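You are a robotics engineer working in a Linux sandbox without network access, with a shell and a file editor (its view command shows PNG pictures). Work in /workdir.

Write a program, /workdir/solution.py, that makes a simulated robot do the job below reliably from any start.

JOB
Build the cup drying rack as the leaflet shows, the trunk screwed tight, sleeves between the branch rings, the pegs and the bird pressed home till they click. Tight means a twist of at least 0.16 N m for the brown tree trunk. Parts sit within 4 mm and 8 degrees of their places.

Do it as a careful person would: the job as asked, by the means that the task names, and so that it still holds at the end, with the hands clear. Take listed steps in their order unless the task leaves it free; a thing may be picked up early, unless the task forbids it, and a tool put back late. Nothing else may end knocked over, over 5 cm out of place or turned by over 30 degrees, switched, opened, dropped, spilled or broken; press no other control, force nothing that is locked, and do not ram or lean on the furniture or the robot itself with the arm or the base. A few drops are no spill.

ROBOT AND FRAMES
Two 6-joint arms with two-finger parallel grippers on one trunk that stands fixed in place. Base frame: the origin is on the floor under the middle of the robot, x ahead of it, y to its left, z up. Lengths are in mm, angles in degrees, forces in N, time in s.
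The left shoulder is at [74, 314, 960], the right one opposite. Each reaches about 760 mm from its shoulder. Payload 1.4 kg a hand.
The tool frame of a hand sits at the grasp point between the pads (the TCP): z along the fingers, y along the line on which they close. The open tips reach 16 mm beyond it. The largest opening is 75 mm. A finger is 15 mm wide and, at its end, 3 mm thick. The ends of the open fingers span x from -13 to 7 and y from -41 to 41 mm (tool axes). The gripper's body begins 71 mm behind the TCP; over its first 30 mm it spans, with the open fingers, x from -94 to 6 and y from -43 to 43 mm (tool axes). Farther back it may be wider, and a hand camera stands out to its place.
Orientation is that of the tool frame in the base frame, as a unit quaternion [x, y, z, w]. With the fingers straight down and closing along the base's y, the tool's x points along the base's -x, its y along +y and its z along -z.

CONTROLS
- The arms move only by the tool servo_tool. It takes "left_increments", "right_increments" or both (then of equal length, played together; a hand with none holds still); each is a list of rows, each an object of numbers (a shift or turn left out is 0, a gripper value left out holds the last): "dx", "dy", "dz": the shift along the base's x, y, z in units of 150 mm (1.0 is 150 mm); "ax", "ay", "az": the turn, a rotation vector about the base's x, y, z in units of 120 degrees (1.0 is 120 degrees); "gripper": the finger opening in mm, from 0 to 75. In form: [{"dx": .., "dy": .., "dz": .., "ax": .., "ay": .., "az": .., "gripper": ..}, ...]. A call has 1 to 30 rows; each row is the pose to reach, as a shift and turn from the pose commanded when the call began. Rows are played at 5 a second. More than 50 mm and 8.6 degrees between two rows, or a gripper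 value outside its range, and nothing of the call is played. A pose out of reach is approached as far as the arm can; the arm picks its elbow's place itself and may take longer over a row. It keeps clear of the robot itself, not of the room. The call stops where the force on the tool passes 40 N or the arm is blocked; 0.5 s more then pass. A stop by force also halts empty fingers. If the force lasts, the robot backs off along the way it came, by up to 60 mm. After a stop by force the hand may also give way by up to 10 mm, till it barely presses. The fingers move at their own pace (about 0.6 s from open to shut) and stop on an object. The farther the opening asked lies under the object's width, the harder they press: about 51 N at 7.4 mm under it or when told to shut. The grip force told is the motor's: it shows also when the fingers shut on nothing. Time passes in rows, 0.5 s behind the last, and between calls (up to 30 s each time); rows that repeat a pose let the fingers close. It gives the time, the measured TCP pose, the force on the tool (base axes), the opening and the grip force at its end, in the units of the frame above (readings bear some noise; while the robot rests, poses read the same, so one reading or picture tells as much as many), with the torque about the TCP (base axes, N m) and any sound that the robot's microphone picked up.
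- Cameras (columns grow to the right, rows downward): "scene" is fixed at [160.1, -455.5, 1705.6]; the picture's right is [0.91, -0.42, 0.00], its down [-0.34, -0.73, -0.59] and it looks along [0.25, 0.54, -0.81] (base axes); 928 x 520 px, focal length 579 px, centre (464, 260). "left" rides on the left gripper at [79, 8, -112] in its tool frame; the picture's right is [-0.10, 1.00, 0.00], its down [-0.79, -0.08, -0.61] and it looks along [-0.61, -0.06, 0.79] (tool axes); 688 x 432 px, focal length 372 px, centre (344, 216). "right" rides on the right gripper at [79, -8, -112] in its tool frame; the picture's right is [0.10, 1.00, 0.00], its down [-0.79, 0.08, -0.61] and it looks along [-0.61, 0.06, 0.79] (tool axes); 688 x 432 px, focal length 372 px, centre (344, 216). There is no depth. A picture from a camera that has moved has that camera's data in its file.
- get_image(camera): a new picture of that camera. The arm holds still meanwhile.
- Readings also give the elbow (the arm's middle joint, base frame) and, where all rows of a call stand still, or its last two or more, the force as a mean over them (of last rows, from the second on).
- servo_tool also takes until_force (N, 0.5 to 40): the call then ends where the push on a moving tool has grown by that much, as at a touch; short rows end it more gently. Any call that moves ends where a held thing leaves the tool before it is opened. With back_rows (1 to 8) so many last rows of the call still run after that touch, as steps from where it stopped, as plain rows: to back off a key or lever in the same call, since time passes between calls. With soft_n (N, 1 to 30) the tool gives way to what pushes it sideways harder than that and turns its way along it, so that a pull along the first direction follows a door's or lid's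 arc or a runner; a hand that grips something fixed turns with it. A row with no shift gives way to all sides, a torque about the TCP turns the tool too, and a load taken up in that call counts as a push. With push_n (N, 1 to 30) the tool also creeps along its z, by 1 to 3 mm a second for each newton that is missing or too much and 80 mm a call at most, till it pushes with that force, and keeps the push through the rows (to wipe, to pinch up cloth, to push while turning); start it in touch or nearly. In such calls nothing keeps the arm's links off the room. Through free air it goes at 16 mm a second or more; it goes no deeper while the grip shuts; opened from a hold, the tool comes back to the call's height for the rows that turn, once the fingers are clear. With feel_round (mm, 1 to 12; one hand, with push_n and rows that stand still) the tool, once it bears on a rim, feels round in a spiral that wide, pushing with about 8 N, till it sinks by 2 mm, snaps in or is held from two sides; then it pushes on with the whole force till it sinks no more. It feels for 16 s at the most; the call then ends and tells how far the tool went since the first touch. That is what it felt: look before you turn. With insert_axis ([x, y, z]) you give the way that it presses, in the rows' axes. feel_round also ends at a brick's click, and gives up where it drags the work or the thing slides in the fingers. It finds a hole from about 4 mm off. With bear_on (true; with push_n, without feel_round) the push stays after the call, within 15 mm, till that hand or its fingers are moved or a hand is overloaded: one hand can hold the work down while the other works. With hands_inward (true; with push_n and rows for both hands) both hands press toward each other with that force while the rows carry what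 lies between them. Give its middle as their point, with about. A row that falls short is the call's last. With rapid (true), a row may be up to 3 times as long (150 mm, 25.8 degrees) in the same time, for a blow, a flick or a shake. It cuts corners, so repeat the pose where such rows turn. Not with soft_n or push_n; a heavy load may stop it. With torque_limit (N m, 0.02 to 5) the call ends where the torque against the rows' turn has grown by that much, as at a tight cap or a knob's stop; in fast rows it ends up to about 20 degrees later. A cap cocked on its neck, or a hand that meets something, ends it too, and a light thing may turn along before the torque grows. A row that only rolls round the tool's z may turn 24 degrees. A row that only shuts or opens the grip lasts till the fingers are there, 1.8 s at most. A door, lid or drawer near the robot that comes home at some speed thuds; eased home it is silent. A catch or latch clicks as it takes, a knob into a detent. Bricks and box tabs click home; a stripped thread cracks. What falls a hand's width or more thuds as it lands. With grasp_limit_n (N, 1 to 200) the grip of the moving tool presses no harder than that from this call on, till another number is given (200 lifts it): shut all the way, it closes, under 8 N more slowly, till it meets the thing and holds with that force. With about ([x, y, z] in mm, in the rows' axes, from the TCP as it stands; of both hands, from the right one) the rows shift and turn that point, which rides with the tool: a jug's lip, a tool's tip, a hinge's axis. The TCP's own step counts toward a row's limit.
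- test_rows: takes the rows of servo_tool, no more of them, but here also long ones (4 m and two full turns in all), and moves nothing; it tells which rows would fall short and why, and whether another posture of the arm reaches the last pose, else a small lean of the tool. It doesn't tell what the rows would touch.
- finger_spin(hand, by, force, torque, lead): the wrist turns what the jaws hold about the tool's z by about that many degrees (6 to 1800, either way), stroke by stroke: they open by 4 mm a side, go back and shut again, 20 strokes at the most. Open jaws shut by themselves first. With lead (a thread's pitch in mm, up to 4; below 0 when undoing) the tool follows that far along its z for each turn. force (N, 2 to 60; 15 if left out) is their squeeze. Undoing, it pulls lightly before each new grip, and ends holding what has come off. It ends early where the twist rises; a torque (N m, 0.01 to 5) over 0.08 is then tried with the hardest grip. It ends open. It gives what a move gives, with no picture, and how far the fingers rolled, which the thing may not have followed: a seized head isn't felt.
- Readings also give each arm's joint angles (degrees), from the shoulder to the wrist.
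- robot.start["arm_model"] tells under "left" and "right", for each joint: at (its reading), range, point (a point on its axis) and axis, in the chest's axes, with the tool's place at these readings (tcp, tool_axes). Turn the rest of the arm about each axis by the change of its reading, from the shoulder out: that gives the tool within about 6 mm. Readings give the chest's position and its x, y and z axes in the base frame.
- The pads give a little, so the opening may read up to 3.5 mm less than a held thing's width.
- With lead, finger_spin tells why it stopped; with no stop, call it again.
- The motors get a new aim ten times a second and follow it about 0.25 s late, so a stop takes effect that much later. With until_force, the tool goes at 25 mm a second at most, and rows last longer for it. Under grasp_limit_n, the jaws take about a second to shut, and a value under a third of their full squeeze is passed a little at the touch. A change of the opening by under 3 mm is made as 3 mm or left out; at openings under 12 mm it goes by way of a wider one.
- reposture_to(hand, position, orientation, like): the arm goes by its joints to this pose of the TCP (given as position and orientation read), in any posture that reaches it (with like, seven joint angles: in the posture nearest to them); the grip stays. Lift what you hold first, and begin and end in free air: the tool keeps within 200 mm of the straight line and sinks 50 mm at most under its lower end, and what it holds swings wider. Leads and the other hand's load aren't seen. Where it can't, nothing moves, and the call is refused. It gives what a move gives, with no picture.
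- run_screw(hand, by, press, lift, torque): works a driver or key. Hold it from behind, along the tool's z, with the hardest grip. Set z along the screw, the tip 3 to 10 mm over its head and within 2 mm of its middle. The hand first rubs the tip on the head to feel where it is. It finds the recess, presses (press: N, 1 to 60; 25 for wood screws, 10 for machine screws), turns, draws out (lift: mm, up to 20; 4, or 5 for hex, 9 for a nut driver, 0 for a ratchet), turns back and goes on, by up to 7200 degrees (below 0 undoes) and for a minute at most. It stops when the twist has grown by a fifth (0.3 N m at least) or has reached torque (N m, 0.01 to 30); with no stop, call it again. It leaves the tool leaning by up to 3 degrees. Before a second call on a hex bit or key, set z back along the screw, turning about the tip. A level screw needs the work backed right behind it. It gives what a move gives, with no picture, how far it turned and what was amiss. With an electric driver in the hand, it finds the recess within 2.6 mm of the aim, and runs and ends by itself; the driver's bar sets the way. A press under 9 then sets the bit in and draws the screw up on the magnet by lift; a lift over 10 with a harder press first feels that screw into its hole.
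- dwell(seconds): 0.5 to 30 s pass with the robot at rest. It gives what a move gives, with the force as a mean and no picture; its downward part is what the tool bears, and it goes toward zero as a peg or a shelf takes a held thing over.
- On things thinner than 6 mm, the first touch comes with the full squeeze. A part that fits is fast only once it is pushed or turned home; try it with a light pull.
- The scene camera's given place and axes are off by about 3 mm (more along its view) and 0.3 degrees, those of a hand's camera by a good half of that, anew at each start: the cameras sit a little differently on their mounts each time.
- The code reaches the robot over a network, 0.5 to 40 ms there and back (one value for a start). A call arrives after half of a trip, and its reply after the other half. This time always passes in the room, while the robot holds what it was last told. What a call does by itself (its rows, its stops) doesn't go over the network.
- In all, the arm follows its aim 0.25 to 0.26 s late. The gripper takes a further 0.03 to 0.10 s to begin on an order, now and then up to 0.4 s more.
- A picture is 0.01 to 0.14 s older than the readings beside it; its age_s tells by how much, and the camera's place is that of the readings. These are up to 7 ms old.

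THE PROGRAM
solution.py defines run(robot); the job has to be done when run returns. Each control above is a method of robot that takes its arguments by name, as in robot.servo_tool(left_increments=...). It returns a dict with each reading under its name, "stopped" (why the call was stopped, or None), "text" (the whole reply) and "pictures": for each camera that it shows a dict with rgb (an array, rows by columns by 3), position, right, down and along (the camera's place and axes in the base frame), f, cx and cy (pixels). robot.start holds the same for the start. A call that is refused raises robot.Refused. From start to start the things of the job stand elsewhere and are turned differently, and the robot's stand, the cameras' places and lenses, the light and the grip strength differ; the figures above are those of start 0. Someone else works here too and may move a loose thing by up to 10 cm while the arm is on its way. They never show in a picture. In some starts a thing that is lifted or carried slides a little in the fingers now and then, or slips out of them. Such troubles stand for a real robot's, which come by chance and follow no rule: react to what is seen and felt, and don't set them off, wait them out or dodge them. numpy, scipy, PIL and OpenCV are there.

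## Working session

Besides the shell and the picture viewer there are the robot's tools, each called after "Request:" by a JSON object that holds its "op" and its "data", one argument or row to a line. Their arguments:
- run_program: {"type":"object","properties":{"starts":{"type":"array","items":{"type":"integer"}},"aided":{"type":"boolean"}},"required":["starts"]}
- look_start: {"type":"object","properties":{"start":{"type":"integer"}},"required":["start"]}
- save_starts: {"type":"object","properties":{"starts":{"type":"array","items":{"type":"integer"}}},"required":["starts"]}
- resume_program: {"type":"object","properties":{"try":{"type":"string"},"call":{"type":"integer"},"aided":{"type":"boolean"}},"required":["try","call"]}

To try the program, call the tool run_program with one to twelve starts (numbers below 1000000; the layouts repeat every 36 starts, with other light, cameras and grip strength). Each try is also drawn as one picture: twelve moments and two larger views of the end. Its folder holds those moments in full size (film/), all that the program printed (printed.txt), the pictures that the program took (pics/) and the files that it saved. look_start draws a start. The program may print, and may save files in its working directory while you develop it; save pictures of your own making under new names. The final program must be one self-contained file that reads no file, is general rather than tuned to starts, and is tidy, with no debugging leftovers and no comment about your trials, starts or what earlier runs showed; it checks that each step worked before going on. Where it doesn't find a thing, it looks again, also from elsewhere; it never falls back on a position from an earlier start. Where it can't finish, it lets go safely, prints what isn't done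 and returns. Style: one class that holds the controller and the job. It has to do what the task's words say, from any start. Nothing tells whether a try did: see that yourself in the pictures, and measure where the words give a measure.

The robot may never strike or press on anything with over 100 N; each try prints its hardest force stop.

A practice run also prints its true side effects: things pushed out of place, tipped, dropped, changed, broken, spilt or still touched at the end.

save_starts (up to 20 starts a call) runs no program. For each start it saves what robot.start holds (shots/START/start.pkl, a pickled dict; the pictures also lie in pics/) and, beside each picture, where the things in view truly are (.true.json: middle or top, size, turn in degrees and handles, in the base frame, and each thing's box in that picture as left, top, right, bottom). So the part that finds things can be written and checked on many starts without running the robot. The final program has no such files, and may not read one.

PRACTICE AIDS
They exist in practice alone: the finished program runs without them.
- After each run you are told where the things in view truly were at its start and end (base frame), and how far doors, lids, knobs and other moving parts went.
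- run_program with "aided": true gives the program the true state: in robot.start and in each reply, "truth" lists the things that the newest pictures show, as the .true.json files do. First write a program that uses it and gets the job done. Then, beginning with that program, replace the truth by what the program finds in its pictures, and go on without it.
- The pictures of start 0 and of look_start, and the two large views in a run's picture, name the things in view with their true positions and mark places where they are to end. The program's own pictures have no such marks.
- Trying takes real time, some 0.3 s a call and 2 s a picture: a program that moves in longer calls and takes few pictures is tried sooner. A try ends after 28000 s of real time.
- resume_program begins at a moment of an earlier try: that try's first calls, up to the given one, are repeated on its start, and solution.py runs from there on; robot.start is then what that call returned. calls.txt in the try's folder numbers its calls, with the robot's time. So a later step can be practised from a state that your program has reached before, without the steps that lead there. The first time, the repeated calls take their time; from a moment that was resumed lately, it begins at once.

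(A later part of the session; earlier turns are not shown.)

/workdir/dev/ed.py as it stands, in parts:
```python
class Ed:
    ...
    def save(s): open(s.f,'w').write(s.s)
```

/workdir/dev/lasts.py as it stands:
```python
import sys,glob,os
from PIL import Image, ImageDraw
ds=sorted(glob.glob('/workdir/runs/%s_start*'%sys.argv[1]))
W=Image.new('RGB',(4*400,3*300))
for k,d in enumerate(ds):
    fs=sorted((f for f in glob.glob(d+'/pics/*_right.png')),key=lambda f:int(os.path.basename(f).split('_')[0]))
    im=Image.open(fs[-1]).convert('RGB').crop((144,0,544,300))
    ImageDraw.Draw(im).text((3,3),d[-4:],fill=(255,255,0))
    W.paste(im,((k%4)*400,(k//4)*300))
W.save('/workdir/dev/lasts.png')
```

View /workdir/dev/lasts.png

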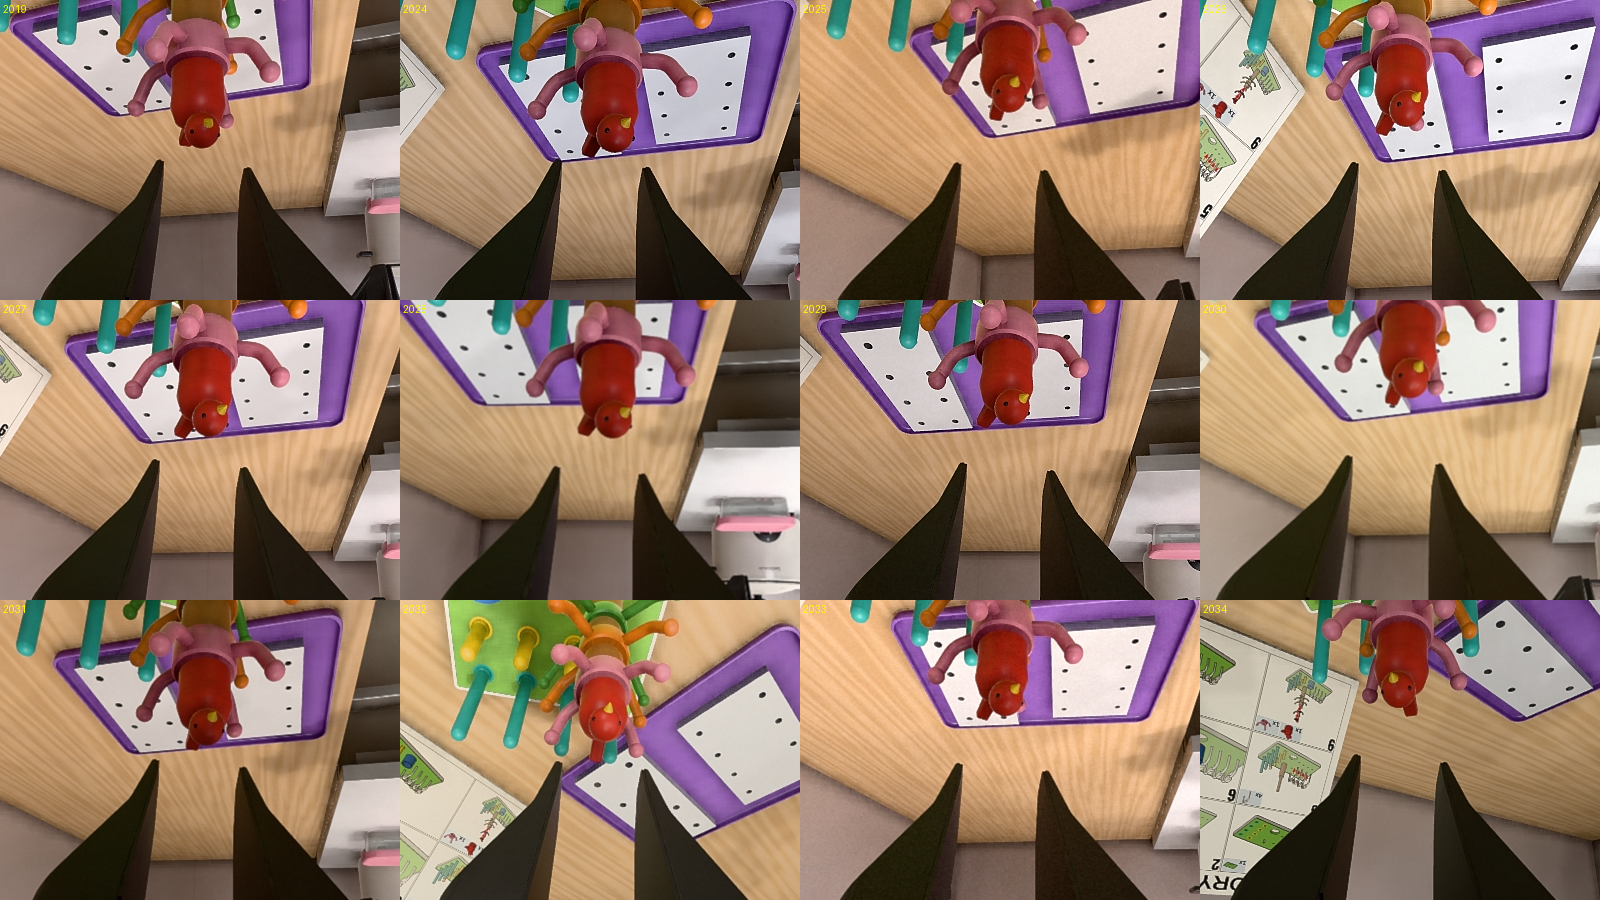

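Request:
{"op": "run_program", "data": {
  "starts": [2035,2036,2037,2038,2039,2040,2041,2042,2043,2044,2045,2046]
}}

```text
start 2035: the program ran to its end; ended at 1418 s after 859 calls; force stops 0; side effects: none; picture: runs/079_start2035/film.png
truly, at the start (base frame, mm): green rack base middle [520.0, 53.0, 763.0], turned -2.0 degrees; white plate hoop middle [463.0, 434.0, 784.0], turned -97.0 degrees; white plate hoop middle [458.0, 394.0, 784.0], turned -97.0 degrees; white plate hoop middle [453.0, 355.0, 784.0], turned -97.0 degrees; white plate hoop middle [449.0, 315.0, 784.0], turned -97.0 degrees; blue spoon holder middle [425.0, -135.0, 775.0], turned 88.0 degrees; large green branch ring middle [619.0, -158.0, 762.0], turned 88.0 degrees; brown trunk sleeve middle [468.0, -242.0, 759.0], turned 88.0 degrees; medium orange branch ring middle [517.0, -149.0, 762.0], turned 88.0 degrees; brown trunk sleeve middle [466.0, -297.0, 759.0], turned 88.0 degrees; small pink branch ring middle [537.0, -270.0, 762.0], turned 88.0 degrees; short yellow peg middle [584.0, 435.0, 780.0], turned 83.0 degrees; short yellow peg middle [578.0, 385.0, 780.0], turned 83.0 degrees; short yellow peg middle [572.0, 336.0, 780.0], turned 83.0 degrees; short yellow peg middle [566.0, 286.0, 780.0], turned 83.0 degrees; tall teal peg middle [634.0, 429.0, 803.0], turned 83.0 degrees
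truly, at the end (base frame, mm): green rack base middle [451.0, 91.0, 763.0], turned 51.0 degrees; white plate hoop middle [381.0, 4.0, 788.0], turned -128.0 degrees; white plate hoop middle [398.0, 25.0, 788.0], turned -129.0 degrees; white plate hoop middle [415.0, 46.0, 788.0], turned -129.0 degrees; white plate hoop middle [432.0, 68.0, 788.0], turned -129.0 degrees; blue spoon holder middle [496.0, 72.0, 779.0], turned 97.0 degrees; large green branch ring middle [432.0, 125.0, 858.0], turned 142.0 degrees; brown trunk sleeve middle [432.0, 125.0, 869.0], turned 128.0 degrees; medium orange branch ring middle [432.0, 125.0, 892.0], turned 142.0 degrees; brown trunk sleeve middle [432.0, 125.0, 903.0], turned 143.0 degrees; small pink branch ring middle [431.0, 124.0, 926.0], turned 142.0 degrees; short yellow peg middle [479.0, 159.0, 784.0], turned 17.0 degrees; short yellow peg middle [448.0, 183.0, 784.0], turned 61.0 degrees; short yellow peg middle [510.0, 134.0, 784.0], turned 58.0 degrees; short yellow peg middle [542.0, 109.0, 784.0], turned 58.0 degrees; tall teal peg middle [474.0, 216.0, 807.0], turned 60.0 degrees
The rack is built.

start 2036: the program ran to its end; ended at 1318 s after 795 calls; force stops 0; side effects: none; picture: runs/079_start2036/film.png
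truly, at the start (base frame, mm): green rack base middle [424.0, 4.0, 763.0], turned 7.0 degrees; white plate hoop middle [334.0, 365.0, 784.0], turned -92.0 degrees; white plate hoop middle [333.0, 325.0, 784.0], turned -92.0 degrees; white plate hoop middle [331.0, 285.0, 784.0], turned -92.0 degrees; white plate hoop middle [329.0, 245.0, 784.0], turned -92.0 degrees; blue spoon holder middle [316.0, -177.0, 775.0], turned 86.0 degrees; large green branch ring middle [509.0, -205.0, 762.0], turned 86.0 degrees; brown trunk sleeve middle [356.0, -285.0, 759.0], turned 86.0 degrees; medium orange branch ring middle [408.0, -193.0, 762.0], turned 86.0 degrees; brown trunk sleeve middle [352.0, -340.0, 759.0], turned 86.0 degrees; small pink branch ring middle [424.0, -314.0, 762.0], turned 86.0 degrees; short yellow peg middle [455.0, 375.0, 780.0], turned 88.0 degrees; short yellow peg middle [453.0, 325.0, 780.0], turned 88.0 degrees; short yellow peg middle [451.0, 275.0, 780.0], turned 88.0 degrees; short yellow peg middle [449.0, 225.0, 780.0], turned 88.0 degrees; tall teal peg middle [505.0, 373.0, 803.0], turned 88.0 degrees
truly, at the end (base frame, mm): green rack base middle [394.0, 36.0, 763.0], turned 45.0 degrees; white plate hoop middle [353.0, -5.0, 788.0], turned -135.0 degrees; white plate hoop middle [314.0, -43.0, 788.0], turned -135.0 degrees; white plate hoop middle [334.0, -23.0, 788.0], turned -135.0 degrees; white plate hoop middle [373.0, 14.0, 788.0], turned -135.0 degrees; blue spoon holder middle [437.0, 11.0, 779.0], turned 102.0 degrees; large green branch ring middle [379.0, 71.0, 858.0], turned 135.0 degrees; brown trunk sleeve middle [379.0, 71.0, 869.0], turned 131.0 degrees; medium orange branch ring middle [379.0, 71.0, 892.0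], turned 135.0 degrees; brown trunk sleeve middle [380.0, 71.0, 903.0], turned 143.0 degrees; small pink branch ring middle [379.0, 71.0, 926.0], turned 135.0 degrees; short yellow peg middle [402.0, 128.0, 784.0], turned 53.0 degrees; short yellow peg middle [486.0, 42.0, 784.0], turned 54.0 degrees; short yellow peg middle [458.0, 71.0, 784.0], turned 59.0 degrees; short yellow peg middle [430.0, 99.0, 784.0], turned 38.0 degrees; tall teal peg middle [432.0, 157.0, 807.0], turned 58.0 degrees
The rack is built.

start 2037: the program ran to its end; ended at 1466 s after 895 calls; force stops 0; side effects: none; picture: runs/079_start2037/film.png
truly, at the start (base frame, mm): green rack base middle [520.0, 38.0, 763.0], turned 11.0 degrees; white plate hoop middle [456.0, 410.0, 784.0], turned -90.0 degrees; white plate hoop middle [456.0, 370.0, 784.0], turned -90.0 degrees; white plate hoop middle [456.0, 330.0, 784.0], turned -90.0 degrees; white plate hoop middle [456.0, 290.0, 784.0], turned -90.0 degrees; blue spoon holder middle [399.0, -154.0, 775.0], turned 94.0 degrees; large green branch ring middle [608.0, -143.0, 762.0], turned -111.0 degrees; brown trunk sleeve middle [452.0, -256.0, 759.0], turned 94.0 degrees; medium orange branch ring middle [492.0, -159.0, 762.0], turned 94.0 degrees; brown trunk sleeve middle [456.0, -311.0, 759.0], turned 94.0 degrees; small pink branch ring middle [524.0, -277.0, 762.0], turned 94.0 degrees; short yellow peg middle [576.0, 425.0, 780.0], turned 90.0 degrees; short yellow peg middle [576.0, 375.0, 780.0], turned 90.0 degrees; short yellow peg middle [576.0, 325.0, 780.0], turned 90.0 degrees; short yellow peg middle [576.0, 275.0, 780.0], turned 90.0 degrees; tall teal peg middle [626.0, 425.0, 803.0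], turned 90.0 degrees
truly, at the end (base frame, mm): green rack base middle [478.0, 69.0, 763.0], turned 52.0 degrees; white plate hoop middle [409.0, -19.0, 788.0], turned -128.0 degrees; white plate hoop middle [426.0, 2.0, 788.0], turned -128.0 degrees; white plate hoop middle [442.0, 23.0, 788.0], turned -128.0 degrees; white plate hoop middle [459.0, 44.0, 788.0], turned -128.0 degrees; blue spoon holder middle [523.0, 50.0, 779.0], turned 105.0 degrees; large green branch ring middle [459.0, 102.0, 858.0], turned -38.0 degrees; brown trunk sleeve middle [458.0, 103.0, 869.0], turned 134.0 degrees; medium orange branch ring middle [458.0, 102.0, 892.0], turned 141.0 degrees; brown trunk sleeve middle [458.0, 102.0, 903.0], turned 146.0 degrees; small pink branch ring middle [459.0, 102.0, 926.0], turned 142.0 degrees; short yellow peg middle [568.0, 88.0, 784.0], turned 52.0 degrees; short yellow peg middle [536.0, 112.0, 784.0], turned 55.0 degrees; short yellow peg middle [505.0, 137.0, 784.0], turned 37.0 degrees; short yellow peg middle [473.0, 161.0, 784.0], turned 63.0 degrees; tall teal peg middle [531.0, 170.0, 807.0], turned 54.0 degrees
The rack is built.

start 2038: the program ran to its end; ended at 1516 s after 912 calls; force stops 0; side effects: none; picture: runs/079_start2038/film.png
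truly, at the start (base frame, mm): green rack base middle [515.0, 90.0, 763.0], turned 167.0 degrees; white plate hoop middle [456.0, 410.0, 784.0], turned -90.0 degrees; white plate hoop middle [456.0, 370.0, 784.0], turned -90.0 degrees; white plate hoop middle [456.0, 330.0, 784.0], turned -90.0 degrees; white plate hoop middle [456.0, 290.0, 784.0], turned -90.0 degrees; blue spoon holder middle [401.0, -111.0, 775.0], turned 92.0 degrees; large green branch ring middle [596.0, -120.0, 762.0], turned 92.0 degrees; brown trunk sleeve middle [451.0, -214.0, 759.0], turned 92.0 degrees; medium orange branch ring middle [494.0, -118.0, 762.0], turned 92.0 degrees; brown trunk sleeve middle [463.0, -283.0, 759.0], turned 159.0 degrees; small pink branch ring middle [522.0, -237.0, 762.0], turned 92.0 degrees; short yellow peg middle [576.0, 425.0, 780.0], turned 90.0 degrees; short yellow peg middle [576.0, 375.0, 780.0], turned 90.0 degrees; short yellow peg middle [576.0, 325.0, 780.0], turned 90.0 degrees; short yellow peg middle [576.0, 275.0, 780.0], turned 90.0 degrees; tall teal peg middle [626.0, 425.0, 803.0], turned 90.0 degrees
truly, at the end (base frame, mm): green rack base middle [463.0, 92.0, 763.0], turned 53.0 degrees; white plate hoop middle [395.0, 2.0, 788.0], turned -127.0 degrees; white plate hoop middle [411.0, 24.0, 788.0], turned -127.0 degrees; white plate hoop middle [428.0, 45.0, 788.0], turned -127.0 degrees; white plate hoop middle [444.0, 67.0, 788.0], turned -127.0 degrees; blue spoon holder middle [510.0, 73.0, 779.0], turned 103.0 degrees; large green branch ring middle [443.0, 125.0, 858.0], turned 143.0 degrees; brown trunk sleeve middle [444.0, 125.0, 869.0], turned 124.0 degrees; medium orange branch ring middle [443.0, 124.0, 892.0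], turned 143.0 degrees; brown trunk sleeve middle [443.0, 125.0, 903.0], turned 118.0 degrees; small pink branch ring middle [443.0, 124.0, 926.0], turned 143.0 degrees; short yellow peg middle [490.0, 160.0, 784.0], turned 35.0 degrees; short yellow peg middle [553.0, 111.0, 784.0], turned 58.0 degrees; short yellow peg middle [522.0, 135.0, 784.0], turned 65.0 degrees; tall teal peg middle [579.0, 145.0, 807.0], turned 61.0 degrees; tall teal peg middle [547.0, 169.0, 807.0], turned 65.0 degrees
The rack is built.

start 2039: the program ran to its end; ended at 1275 s after 781 calls; force stops 0; side effects: none; picture: runs/079_start2039/film.png
truly, at the start (base frame, mm): green rack base middle [415.0, -17.0, 763.0], turned -168.0 degrees; white plate hoop middle [356.0, 310.0, 784.0], turned -90.0 degrees; white plate hoop middle [356.0, 270.0, 784.0], turned -90.0 degrees; white plate hoop middle [356.0, 230.0, 784.0], turned -90.0 degrees; white plate hoop middle [356.0, 190.0, 784.0], turned -90.0 degrees; blue spoon holder middle [308.0, -216.0, 775.0], turned 88.0 degrees; large green branch ring middle [502.0, -237.0, 762.0], turned 88.0 degrees; brown trunk sleeve middle [352.0, -322.0, 759.0], turned 88.0 degrees; medium orange branch ring middle [400.0, -229.0, 762.0], turned 88.0 degrees; brown trunk sleeve middle [350.0, -377.0, 759.0], turned 88.0 degrees; small pink branch ring middle [421.0, -349.0, 762.0], turned 88.0 degrees; short yellow peg middle [476.0, 325.0, 780.0], turned 90.0 degrees; short yellow peg middle [476.0, 275.0, 780.0], turned 90.0 degrees; short yellow peg middle [476.0, 225.0, 780.0], turned 90.0 degrees; short yellow peg middle [476.0, 175.0, 780.0], turned 90.0 degrees; tall teal peg middle [526.0, 325.0,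 803.0], turned 90.0 degrees
truly, at the end (base frame, mm): green rack base middle [399.0, -13.0, 763.0], turned 45.0 degrees; white plate hoop middle [377.0, -35.0, 788.0], turned -135.0 degrees; white plate hoop middle [358.0, -54.0, 788.0], turned -135.0 degrees; white plate hoop middle [339.0, -73.0, 788.0], turned -135.0 degrees; white plate hoop middle [320.0, -92.0, 788.0], turned -135.0 degrees; blue spoon holder middle [441.0, -37.0, 779.0], turned 103.0 degrees; large green branch ring middle [383.0, 22.0, 858.0], turned 135.0 degrees; brown trunk sleeve middle [383.0, 22.0, 869.0], turned 138.0 degrees; medium orange branch ring middle [383.0, 22.0, 892.0], turned 135.0 degrees; brown trunk sleeve middle [383.0, 22.0, 903.0], turned -155.0 degrees; small pink branch ring middle [383.0, 23.0, 926.0], turned 135.0 degrees; short yellow peg middle [491.0, -6.0, 784.0], turned 46.0 degrees; short yellow peg middle [434.0, 51.0, 784.0], turned 45.0 degrees; short yellow peg middle [462.0, 23.0, 784.0], turned 62.0 degrees; tall teal peg middle [463.0, 81.0, 807.0], turned 53.0 degrees; tall teal peg middle [435.0, 109.0, 807.0], turned 66.0 degrees
The rack is built.

start 2040: the program ran to its end; ended at 1278 s after 763 calls; force stops 0; side effects: none; picture: runs/079_start2040/film.png
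truly, at the start (base frame, mm): green rack base middle [447.0, -28.0, 763.0], turned -100.0 degrees; white plate hoop middle [351.0, 309.0, 784.0], turned -90.0 degrees; white plate hoop middle [351.0, 269.0, 784.0], turned -90.0 degrees; white plate hoop middle [351.0, 229.0, 784.0], turned -90.0 degrees; white plate hoop middle [352.0, 189.0, 784.0], turned -90.0 degrees; blue spoon holder middle [325.0, -242.0, 775.0], turned 92.0 degrees; large green branch ring middle [520.0, -252.0, 762.0], turned 92.0 degrees; brown trunk sleeve middle [375.0, -346.0, 759.0], turned 92.0 degrees; medium orange branch ring middle [418.0, -249.0, 762.0], turned 92.0 degrees; brown trunk sleeve middle [373.0, -386.0, 759.0], turned 90.0 degrees; small pink branch ring middle [445.0, -369.0, 762.0], turned 92.0 degrees; short yellow peg middle [471.0, 325.0, 780.0], turned 90.0 degrees; short yellow peg middle [471.0, 275.0, 780.0], turned 90.0 degrees; short yellow peg middle [471.0, 225.0, 780.0], turned 90.0 degrees; short yellow peg middle [472.0, 175.0, 780.0], turned 90.0 degrees; tall teal peg middle [521.0, 325.0, 803.0], turned 90.0 degrees
truly, at the end (base frame, mm): green rack base middle [393.0, -35.0, 763.0], turned 40.0 degrees; white plate hoop middle [369.0, -55.0, 788.0], turned -141.0 degrees; white plate hoop middle [349.0, -72.0, 788.0], turned -140.0 degrees; white plate hoop middle [328.0, -89.0, 788.0], turned -140.0 degrees; white plate hoop middle [307.0, -106.0, 788.0], turned -140.0 degrees; blue spoon holder middle [434.0, -63.0, 779.0], turned 114.0 degrees; large green branch ring middle [381.0, 2.0, 858.0], turned 130.0 degrees; brown trunk sleeve middle [381.0, 1.0, 903.0], turned 147.0 degrees; medium orange branch ring middle [381.0, 1.0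, 892.0], turned 131.0 degrees; small pink branch ring middle [381.0, 1.0, 926.0], turned 131.0 degrees; short yellow peg middle [485.0, -36.0, 784.0], turned 41.0 degrees; short yellow peg middle [460.0, -6.0, 784.0], turned 63.0 degrees; short yellow peg middle [409.0, 56.0, 784.0], turned 61.0 degrees; tall teal peg middle [467.0, 52.0, 807.0], turned 47.0 degrees; tall teal peg middle [441.0, 83.0, 807.0], turned 66.0 degrees; tall teal peg middle [492.0, 21.0, 807.0], turned 65.0 degrees
The rack is built.

start 2041: the program ran to its end; ended at 1572 s after 1020 calls; force stops 0; side effects: none; picture: runs/079_start2041/film.png
truly, at the start (base frame, mm): green rack base middle [443.0, -37.0, 763.0], turned -175.0 degrees; white plate hoop middle [384.0, 302.0, 784.0], turned -88.0 degrees; white plate hoop middle [385.0, 262.0, 784.0], turned -88.0 degrees; white plate hoop middle [386.0, 222.0, 784.0], turned -88.0 degrees; white plate hoop middle [388.0, 182.0, 784.0], turned -88.0 degrees; blue spoon holder middle [349.0, -219.0, 775.0], turned 92.0 degrees; large green branch ring middle [544.0, -227.0, 762.0], turned 92.0 degrees; brown trunk sleeve middle [400.0, -322.0, 759.0], turned 92.0 degrees; medium orange branch ring middle [442.0, -226.0, 762.0], turned 92.0 degrees; brown trunk sleeve middle [387.0, -392.0, 759.0], turned 148.0 degrees; small pink branch ring middle [471.0, -345.0, 762.0], turned 92.0 degrees; short yellow peg middle [503.0, 321.0, 780.0], turned 92.0 degrees; short yellow peg middle [505.0, 271.0, 780.0], turned 92.0 degrees; short yellow peg middle [506.0, 221.0, 780.0], turned 92.0 degrees; short yellow peg middle [508.0, 171.0, 780.0], turned 92.0 degrees; tall teal peg middle [553.0, 323.0, 803.0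], turned 92.0 degrees
truly, at the end (base frame, mm): green rack base middle [443.0, -11.0, 763.0], turned 42.0 degrees; white plate hoop middle [421.0, -32.0, 788.0], turned -138.0 degrees; white plate hoop middle [400.0, -50.0, 788.0], turned -137.0 degrees; white plate hoop middle [380.0, -69.0, 788.0], turned -137.0 degrees; white plate hoop middle [360.0, -87.0, 788.0], turned -137.0 degrees; blue spoon holder middle [486.0, -38.0, 779.0], turned 110.0 degrees; large green branch ring middle [430.0, 25.0, 858.0], turned 132.0 degrees; brown trunk sleeve middle [430.0, 24.0, 869.0], turned 139.0 degrees; medium orange branch ring middle [430.0, 24.0, 892.0], turned 132.0 degrees; brown trunk sleeve middle [430.0, 24.0, 903.0], turned -80.0 degrees; small pink branch ring middle [429.0, 24.0, 926.0], turned 132.0 degrees; short yellow peg middle [535.0, -8.0, 784.0], turned 52.0 degrees; short yellow peg middle [454.0, 80.0, 784.0], turned 70.0 degrees; short yellow peg middle [508.0, 21.0, 784.0], turned 67.0 degrees; short yellow peg middle [481.0, 51.0, 784.0], turned 48.0 degrees; tall teal peg middle [512.0, 79.0, 807.0], turned 57.0 degrees
The rack is built.

start 2042: the program ran to its end; ended at 1281 s after 786 calls; force stops 0; side effects: none; picture: runs/079_start2042/film.png
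truly, at the start (base frame, mm): green rack base middle [365.0, 25.0, 763.0], turned 81.0 degrees; white plate hoop middle [291.0, 359.0, 784.0], turned -91.0 degrees; white plate hoop middle [291.0, 319.0, 784.0], turned -91.0 degrees; white plate hoop middle [290.0, 279.0, 784.0], turned -91.0 degrees; white plate hoop middle [290.0, 239.0, 784.0], turned -91.0 degrees; blue spoon holder middle [259.0, -181.0, 775.0], turned 90.0 degrees; large green branch ring middle [454.0, -198.0, 762.0], turned 90.0 degrees; brown trunk sleeve middle [305.0, -287.0, 759.0], turned 90.0 degrees; medium orange branch ring middle [352.0, -192.0, 762.0], turned 90.0 degrees; brown trunk sleeve middle [321.0, -350.0, 759.0], turned -85.0 degrees; small pink branch ring middle [375.0, -312.0, 762.0], turned 90.0 degrees; short yellow peg middle [411.0, 373.0, 780.0], turned 89.0 degrees; short yellow peg middle [411.0, 323.0, 780.0], turned 89.0 degrees; short yellow peg middle [410.0, 273.0, 780.0], turned 89.0 degrees; short yellow peg middle [410.0, 223.0, 780.0], turned 89.0 degrees; tall teal peg middle [461.0, 372.0, 803.0], turned 89.0 degrees
truly, at the end (base frame, mm): green rack base middle [380.0, 34.0, 763.0], turned 48.0 degrees; white plate hoop middle [305.0, -49.0, 788.0], turned -132.0 degrees; white plate hoop middle [359.0, 11.0, 788.0], turned -132.0 degrees; white plate hoop middle [341.0, -9.0, 788.0], turned -132.0 degrees; white plate hoop middle [323.0, -29.0, 788.0], turned -132.0 degrees; blue spoon holder middle [424.0, 12.0, 779.0], turned 97.0 degrees; large green branch ring middle [363.0, 68.0, 858.0], turned 138.0 degrees; brown trunk sleeve middle [363.0, 68.0, 869.0], turned 108.0 degrees; medium orange branch ring middle [363.0, 68.0, 892.0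], turned 138.0 degrees; brown trunk sleeve middle [363.0, 68.0, 903.0], turned -102.0 degrees; small pink branch ring middle [363.0, 69.0, 926.0], turned 139.0 degrees; short yellow peg middle [382.0, 126.0, 784.0], turned 53.0 degrees; short yellow peg middle [471.0, 46.0, 784.0], turned 50.0 degrees; short yellow peg middle [412.0, 99.0, 784.0], turned 43.0 degrees; short yellow peg middle [441.0, 72.0, 784.0], turned 71.0 degrees; tall teal peg middle [499.0, 77.0, 807.0], turned 51.0 degrees
The rack is built.

start 2043: the program ran to its end; ended at 1339 s after 820 calls; force stops 0; side effects: none; picture: runs/079_start2043/film.png
truly, at the start (base frame, mm): green rack base middle [400.0, 26.0, 763.0], turned -98.0 degrees; white plate hoop middle [356.0, 382.0, 784.0], turned -97.0 degrees; white plate hoop middle [351.0, 342.0, 784.0], turned -97.0 degrees; white plate hoop middle [346.0, 303.0, 784.0], turned -97.0 degrees; white plate hoop middle [342.0, 263.0, 784.0], turned -97.0 degrees; blue spoon holder middle [314.0, -180.0, 775.0], turned 88.0 degrees; large green branch ring middle [508.0, -203.0, 762.0], turned 88.0 degrees; brown trunk sleeve middle [356.0, -287.0, 759.0], turned 88.0 degrees; medium orange branch ring middle [406.0, -194.0, 762.0], turned 88.0 degrees; brown trunk sleeve middle [338.0, -350.0, 759.0], turned 131.0 degrees; small pink branch ring middle [425.0, -315.0, 762.0], turned 88.0 degrees; short yellow peg middle [477.0, 383.0, 780.0], turned 83.0 degrees; short yellow peg middle [471.0, 333.0, 780.0], turned 83.0 degrees; short yellow peg middle [465.0, 284.0, 780.0], turned 83.0 degrees; short yellow peg middle [459.0, 234.0, 780.0], turned 83.0 degrees; tall teal peg middle [526.0, 377.0, 803.0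], turned 83.0 degrees
truly, at the end (base frame, mm): green rack base middle [388.0, 34.0, 763.0], turned 41.0 degrees; white plate hoop middle [303.0, -39.0, 788.0], turned -139.0 degrees; white plate hoop middle [323.0, -22.0, 788.0], turned -139.0 degrees; white plate hoop middle [344.0, -3.0, 788.0], turned -139.0 degrees; white plate hoop middle [364.0, 14.0, 788.0], turned -139.0 degrees; blue spoon holder middle [429.0, 6.0, 779.0], turned 105.0 degrees; large green branch ring middle [375.0, 70.0, 858.0], turned 130.0 degrees; brown trunk sleeve middle [376.0, 71.0, 869.0], turned 135.0 degrees; medium orange branch ring middle [375.0, 70.0, 892.0], turned 130.0 degrees; brown trunk sleeve middle [376.0, 70.0, 903.0], turned -91.0 degrees; small pink branch ring middle [375.0, 70.0, 926.0], turned 130.0 degrees; short yellow peg middle [480.0, 34.0, 784.0], turned 37.0 degrees; short yellow peg middle [428.0, 95.0, 785.0], turned 20.0 degrees; short yellow peg middle [454.0, 64.0, 784.0], turned 54.0 degrees; short yellow peg middle [402.0, 125.0, 784.0], turned 66.0 degrees; tall teal peg middle [434.0, 152.0, 807.0], turned 51.0 degrees
The rack is built.

start 2044: the program ran to its end; ended at 1438 s after 835 calls; force stops 0; side effects: none; picture: runs/079_start2044/film.png
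truly, at the start (base frame, mm): green rack base middle [403.0, 115.0, 763.0], turned -75.0 degrees; white plate hoop middle [405.0, 473.0, 784.0], turned -93.0 degrees; white plate hoop middle [403.0, 433.0, 784.0], turned -93.0 degrees; white plate hoop middle [400.0, 393.0, 784.0], turned -93.0 degrees; white plate hoop middle [398.0, 353.0, 784.0], turned -93.0 degrees; blue spoon holder middle [366.0, -95.0, 775.0], turned 90.0 degrees; large green branch ring middle [561.0, -110.0, 762.0], turned 90.0 degrees; brown trunk sleeve middle [413.0, -200.0, 759.0], turned 90.0 degrees; medium orange branch ring middle [459.0, -105.0, 762.0], turned 90.0 degrees; brown trunk sleeve middle [413.0, -255.0, 759.0], turned 90.0 degrees; small pink branch ring middle [473.0, -206.0, 762.0], turned -151.0 degrees; short yellow peg middle [525.0, 482.0, 780.0], turned 87.0 degrees; short yellow peg middle [523.0, 432.0, 780.0], turned 87.0 degrees; short yellow peg middle [520.0, 382.0, 780.0], turned 87.0 degrees; short yellow peg middle [517.0, 332.0, 780.0], turned 87.0 degrees; tall teal peg middle [575.0, 479.0, 803.0], turned 87.0 degrees
truly, at the end (base frame, mm): green rack base middle [403.0, 136.0, 763.0], turned 61.0 degrees; white plate hoop middle [348.0, 38.0, 788.0], turned -119.0 degrees; white plate hoop middle [362.0, 62.0, 788.0], turned -119.0 degrees; white plate hoop middle [375.0, 85.0, 788.0], turned -119.0 degrees; white plate hoop middle [388.0, 109.0, 788.0], turned -120.0 degrees; blue spoon holder middle [451.0, 124.0, 779.0], turned 100.0 degrees; large green branch ring middle [379.0, 166.0, 858.0], turned 151.0 degrees; brown trunk sleeve middle [379.0, 166.0, 869.0], turned 131.0 degrees; medium orange branch ring middle [379.0, 166.0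, 892.0], turned 151.0 degrees; brown trunk sleeve middle [379.0, 166.0, 903.0], turned 152.0 degrees; small pink branch ring middle [379.0, 166.0, 926.0], turned -119.0 degrees; short yellow peg middle [420.0, 207.0, 784.0], turned 34.0 degrees; short yellow peg middle [455.0, 187.0, 785.0], turned 62.0 degrees; short yellow peg middle [490.0, 167.0, 784.0], turned 66.0 degrees; tall teal peg middle [406.0, 263.0, 807.0], turned 60.0 degrees; tall teal peg middle [510.0, 204.0, 807.0], turned 59.0 degrees
The rack is built.

start 2045: the program ran to its end; ended at 1345 s after 824 calls; force stops 0; side effects: none; picture: runs/079_start2045/film.png
truly, at the start (base frame, mm): green rack base middle [366.0, 93.0, 763.0], turned 7.0 degrees; white plate hoop middle [306.0, 410.0, 784.0], turned -90.0 degrees; white plate hoop middle [306.0, 370.0, 784.0], turned -90.0 degrees; white plate hoop middle [306.0, 330.0, 784.0], turned -90.0 degrees; white plate hoop middle [306.0, 290.0, 784.0], turned -90.0 degrees; blue spoon holder middle [260.0, -114.0, 775.0], turned 95.0 degrees; large green branch ring middle [456.0, -112.0, 762.0], turned 95.0 degrees; brown trunk sleeve middle [327.0, -227.0, 759.0], turned 154.0 degrees; medium orange branch ring middle [354.0, -116.0, 762.0], turned 95.0 degrees; brown trunk sleeve middle [321.0, -270.0, 759.0], turned 95.0 degrees; small pink branch ring middle [388.0, -234.0, 762.0], turned 95.0 degrees; short yellow peg middle [426.0, 425.0, 780.0], turned 90.0 degrees; short yellow peg middle [426.0, 375.0, 780.0], turned 90.0 degrees; short yellow peg middle [426.0, 325.0, 780.0], turned 90.0 degrees; short yellow peg middle [426.0, 275.0, 780.0], turned 90.0 degrees; tall teal peg middle [476.0, 425.0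, 803.0], turned 90.0 degrees
truly, at the end (base frame, mm): green rack base middle [369.0, 89.0, 763.0], turned 47.0 degrees; white plate hoop middle [293.0, 7.0, 788.0], turned -133.0 degrees; white plate hoop middle [311.0, 26.0, 788.0], turned -133.0 degrees; white plate hoop middle [330.0, 46.0, 788.0], turned -133.0 degrees; white plate hoop middle [348.0, 66.0, 788.0], turned -133.0 degrees; blue spoon holder middle [413.0, 66.0, 779.0], turned 92.0 degrees; large green branch ring middle [353.0, 124.0, 858.0], turned 137.0 degrees; brown trunk sleeve middle [353.0, 124.0, 869.0], turned 167.0 degrees; medium orange branch ring middle [352.0, 124.0, 892.0], turned 137.0 degrees; brown trunk sleeve middle [353.0, 123.0, 903.0], turned 147.0 degrees; small pink branch ring middle [353.0, 124.0, 926.0], turned 138.0 degrees; short yellow peg middle [373.0, 181.0, 784.0], turned 61.0 degrees; short yellow peg middle [461.0, 99.0, 784.0], turned 56.0 degrees; short yellow peg middle [431.0, 126.0, 784.0], turned 73.0 degrees; tall teal peg middle [431.0, 184.0, 807.0], turned 52.0 degrees; tall teal peg middle [489.0, 130.0, 807.0], turned 56.0 degrees
The rack is built.

start 2046: the program ran to its end; ended at 1275 s after 787 calls; force stops 0; side effects: none; picture: runs/079_start2046/film.png
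truly, at the start (base frame, mm): green rack base middle [437.0, 6.0, 763.0], turned 7.0 degrees; white plate hoop middle [344.0, 342.0, 784.0], turned -87.0 degrees; white plate hoop middle [347.0, 302.0, 784.0], turned -87.0 degrees; white plate hoop middle [349.0, 263.0, 784.0], turned -87.0 degrees; white plate hoop middle [351.0, 223.0, 784.0], turned -87.0 degrees; blue spoon holder middle [316.0, -195.0, 775.0], turned 90.0 degrees; large green branch ring middle [521.0, -227.0, 762.0], turned -119.0 degrees; brown trunk sleeve middle [363.0, -300.0, 759.0], turned 90.0 degrees; medium orange branch ring middle [409.0, -205.0, 762.0], turned 90.0 degrees; brown trunk sleeve middle [363.0, -355.0, 759.0], turned 90.0 degrees; small pink branch ring middle [433.0, -325.0, 762.0], turned 90.0 degrees; short yellow peg middle [463.0, 364.0, 780.0], turned 93.0 degrees; short yellow peg middle [466.0, 314.0, 780.0], turned 93.0 degrees; short yellow peg middle [469.0, 264.0, 780.0], turned 93.0 degrees; short yellow peg middle [471.0, 214.0, 780.0], turned 93.0 degrees; tall teal peg middle [513.0, 366.0, 803.0], turned 93.0 degrees
truly, at the end (base frame, mm): green rack base middle [391.0, 9.0, 763.0], turned 39.0 degrees; white plate hoop middle [345.0, -28.0, 788.0], turned -141.0 degrees; white plate hoop middle [366.0, -11.0, 788.0], turned -141.0 degrees; white plate hoop middle [325.0, -44.0, 788.0], turned -141.0 degrees; white plate hoop middle [304.0, -61.0, 788.0], turned -141.0 degrees; blue spoon holder middle [431.0, -20.0, 779.0], turned 107.0 degrees; large green branch ring middle [379.0, 46.0, 858.0], turned -51.0 degrees; brown trunk sleeve middle [379.0, 46.0, 869.0], turned 134.0 degrees; medium orange branch ring middle [379.0, 45.0, 892.0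], turned 129.0 degrees; brown trunk sleeve middle [379.0, 45.0, 903.0], turned 139.0 degrees; small pink branch ring middle [379.0, 46.0, 926.0], turned 129.0 degrees; short yellow peg middle [483.0, 7.0, 784.0], turned 42.0 degrees; short yellow peg middle [407.0, 100.0, 784.0], turned 58.0 degrees; short yellow peg middle [458.0, 38.0, 784.0], turned 63.0 degrees; short yellow peg middle [432.0, 69.0, 784.0], turned 28.0 degrees; tall teal peg middle [490.0, 64.0, 807.0], turned 51.0 degrees
The rack is built.
```

```bash
cd /workdir; python3 dev/lasts.py 079; python3 - <<'E'
from PIL import Image, ImageDraw
import glob
ds=sorted(glob.glob('/workdir/runs/079_start*'))
W=Image.new('RGB',(4*420,3*330))
for k,d in enumerate(ds):
    fs=sorted(glob.glob(d+'/film/*.png'))
    if k==0: print([f.split('/')[-1] for f in fs])
    im=Image.open(fs[-1]).convert('RGB')
    if k==0: print(im.size)
    w,h=im.size
    im=im.crop((int(w*0.2),int(h*0.2),int(w*0.65),int(h*0.83))).resize((420,330),Image.LANCZOS)
    ImageDraw.Draw(im).text((3,3),d[-4:],fill=(255,255,0))
    W.paste(im,((k%4)*420,(k//4)*330))
W.save('/workdir/dev/t1.png')
E
for d in runs/078_* runs/079_*; do echo $d $(wc -l < $d/calls.txt) $(grep -c reposture $d/calls.txt) $(cat $d/printed.txt); done; sed -n '/def screw_trunk/,/def put_in/p' solution.py
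```

```text
['00_0s.png', '01_45s.png', '02_113s.png', '03_166s.png', '04_232s.png', '05_323s.png', '06_508s.png', '07_698s.png', '08_869s.png', '09_1017s.png', '10_1252s.png', '11_1418s.png']
(640, 400)
runs/078_start2019 848 3 The rack is built.
runs/078_start2024 803 3 The rack is built.
runs/078_start2025 850 0 The rack is built.
runs/078_start2026 815 0 The rack is built.
runs/078_start2027 836 2 The rack is built.
runs/078_start2028 891 1 The rack is built.
runs/078_start2029 797 1 The rack is built.
runs/078_start2030 907 0 The rack is built.
runs/078_start2031 887 2 The rack is built.
runs/078_start2032 834 0 The rack is built.
runs/078_start2033 1010 1 The rack is built.
runs/078_start2034 849 0 The rack is built.
runs/079_start2035 859 1 The rack is built.
runs/079_start2036 795 1 The rack is built.
runs/079_start2037 895 1 The rack is built.
runs/079_start2038 912 0 The rack is built.
runs/079_start2039 781 0 The rack is built.
runs/079_start2040 763 0 The rack is built.
runs/079_start2041 1020 0 The rack is built.
runs/079_start2042 786 0 The rack is built.
runs/079_start2043 820 0 The rack is built.
runs/079_start2044 835 1 The rack is built.
runs/079_start2045 824 1 The rack is built.
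runs/079_start2046 787 1 The rack is built.
    def screw_trunk(self):
        """Turns the trunk down in strokes till the twist has twice risen above what tightness asks."""
        if self.firm >= 2:
            return
        hand, trunk, every = TRUNK.hand, self.seated[0], self.holds_round_trunk()

        def axis():
            return shift(*(self.base @ trunk.seat)[:3, 3])

        def stroke(holds, sink=0.0, **options):
            self.follow(hand, inverse(hand, shift(z=-sink) @ axis() @ holds), 25, **options)
            return self.reply[hand + "_moment"][2]

        def safe_holds():
            holds = every[self.margin(hand, axis() @ every, 45, self.obstacles(trunk)) > 4]
            if len(holds) < 6:
                raise RuntimeError("there is no room to turn the trunk")
            return holds

        holds = safe_holds()
        self.travel(hand, axis() @ holds[len(holds) // 2] @ shift(z=-60), grip=45)
        self.see_trunk()
        self.glide(hand, axis() @ holds[len(holds) // 2])
        try:
            stroke(holds[len(holds) // 2::-1])
            idle = np.mean([stroke(some) for some in np.array_split(holds, 3)])
            for _ in range(45):
                self.fingers(hand, 45)
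                stroke(holds[::-1])
                height, holds = self.see_trunk(), safe_holds()
                self.glide(hand, axis() @ holds[0])
                self.fingers(hand, 0)
                for some in np.array_split(holds[1:], 3 if height < 3 else 1):
                    twist = stroke(some, 2.0 if height < 3 else 1.2, free=False) - idle
                    self.firm += twist > TIGHT + 0.04 and height < 3
                    if self.firm >= 2:
                        trunk.seat = shift(*STUD, 0)
                        return
            raise RuntimeError("the trunk did not come tight")
        finally:
            self.ease(hand)
            self.fingers(hand, 45)
            self.rise(hand, 85)

    def put_in(self, step):
```

View /workdir/dev/lasts.png

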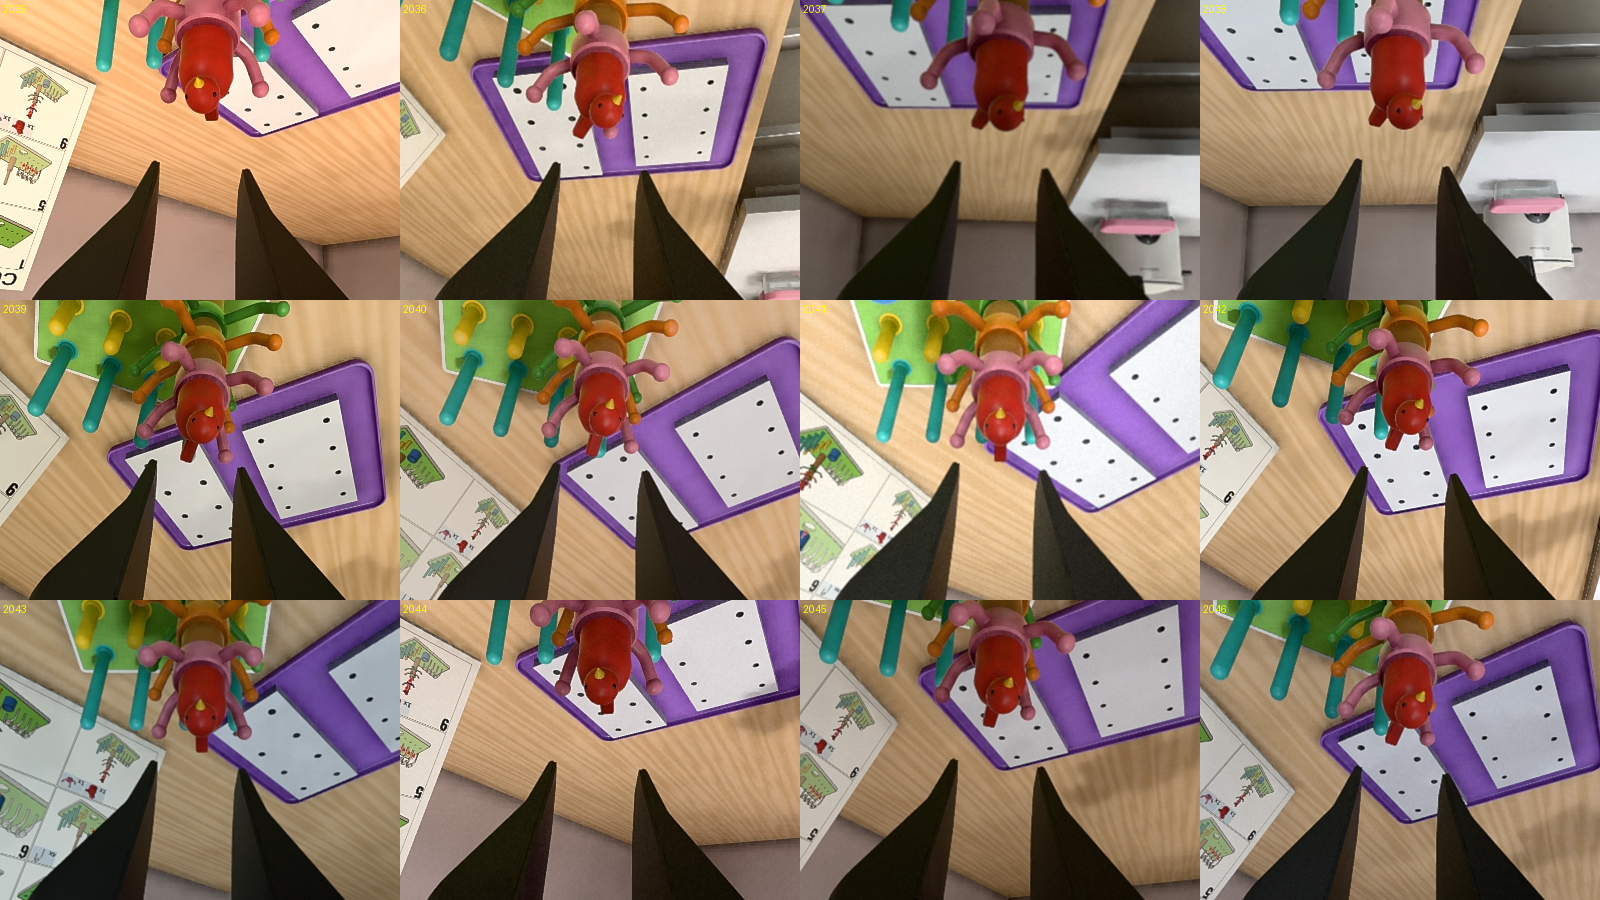

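View /workdir/dev/t1.png

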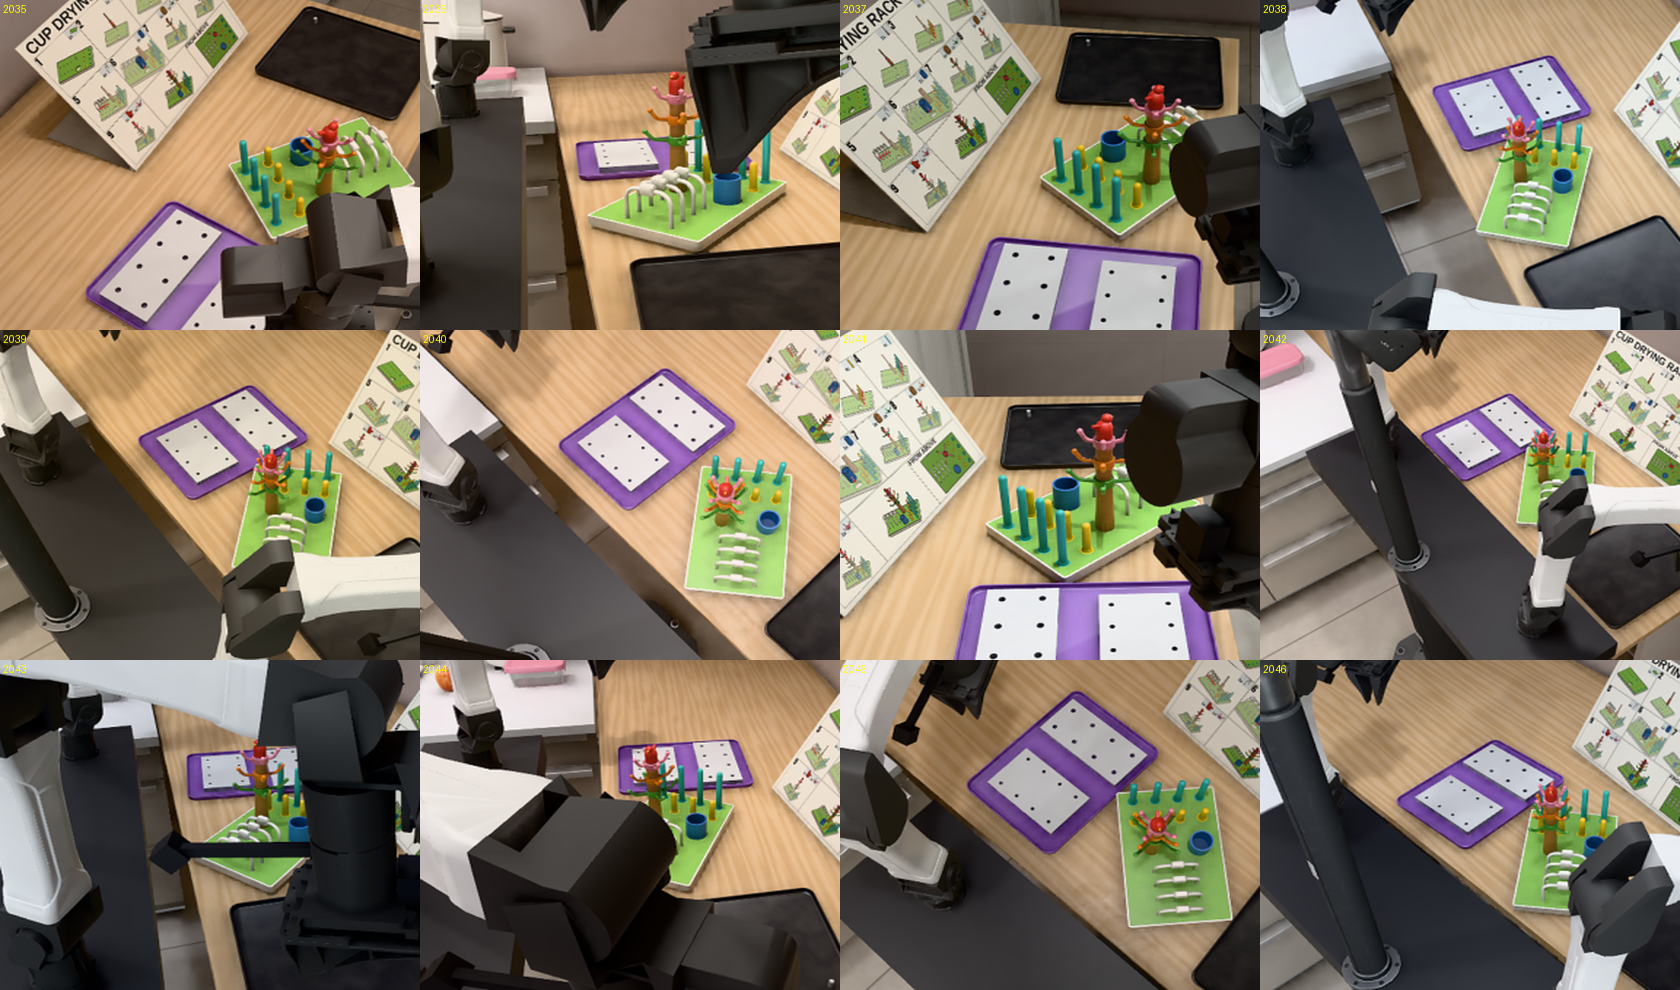

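```bash
cd /workdir; cmp solution.py runs/079_start2046/solution.py && cmp solution.py runs/078_start2019/solution.py && echo identical; grep -n -E "^(import|from|class) " solution.py; grep -n -i -E "truth|pickle|open\(|dbg|trial|earlier run|start [0-9]" solution.py; grep -n "print(" solution.py
```

```text
identical
2:import re
3:from types import SimpleNamespace
5:import cv2
6:import numpy as np
7:from scipy.optimize import least_squares
8:from scipy.spatial import ConvexHull, cKDTree
9:from scipy.spatial.transform import Rotation
742:class RackBuilder:
492:    trials = 1.3 * dice.standard_normal((draws, size))
493:    trials[0] = 0
495:        miss = (np.float32(trials) @ slope.T)[..., None] - offset
496:        score = (weight * np.exp(-0.5 * (miss / np.float32(width)) ** 2)).max(-1).sum(-1) - 0.005 * (trials ** 2).sum(1)
497:        best = trials[np.argsort(-score)[:24]]
500:        trials = np.vstack([best, parents + dice.standard_normal(parents.shape) @ factor.T])
1889:        print("Not done or not sure: " + "; ".join(self.doubts) if self.doubts else "The rack is built.")
1903:                print("Could not get clear at once:", trouble)
```

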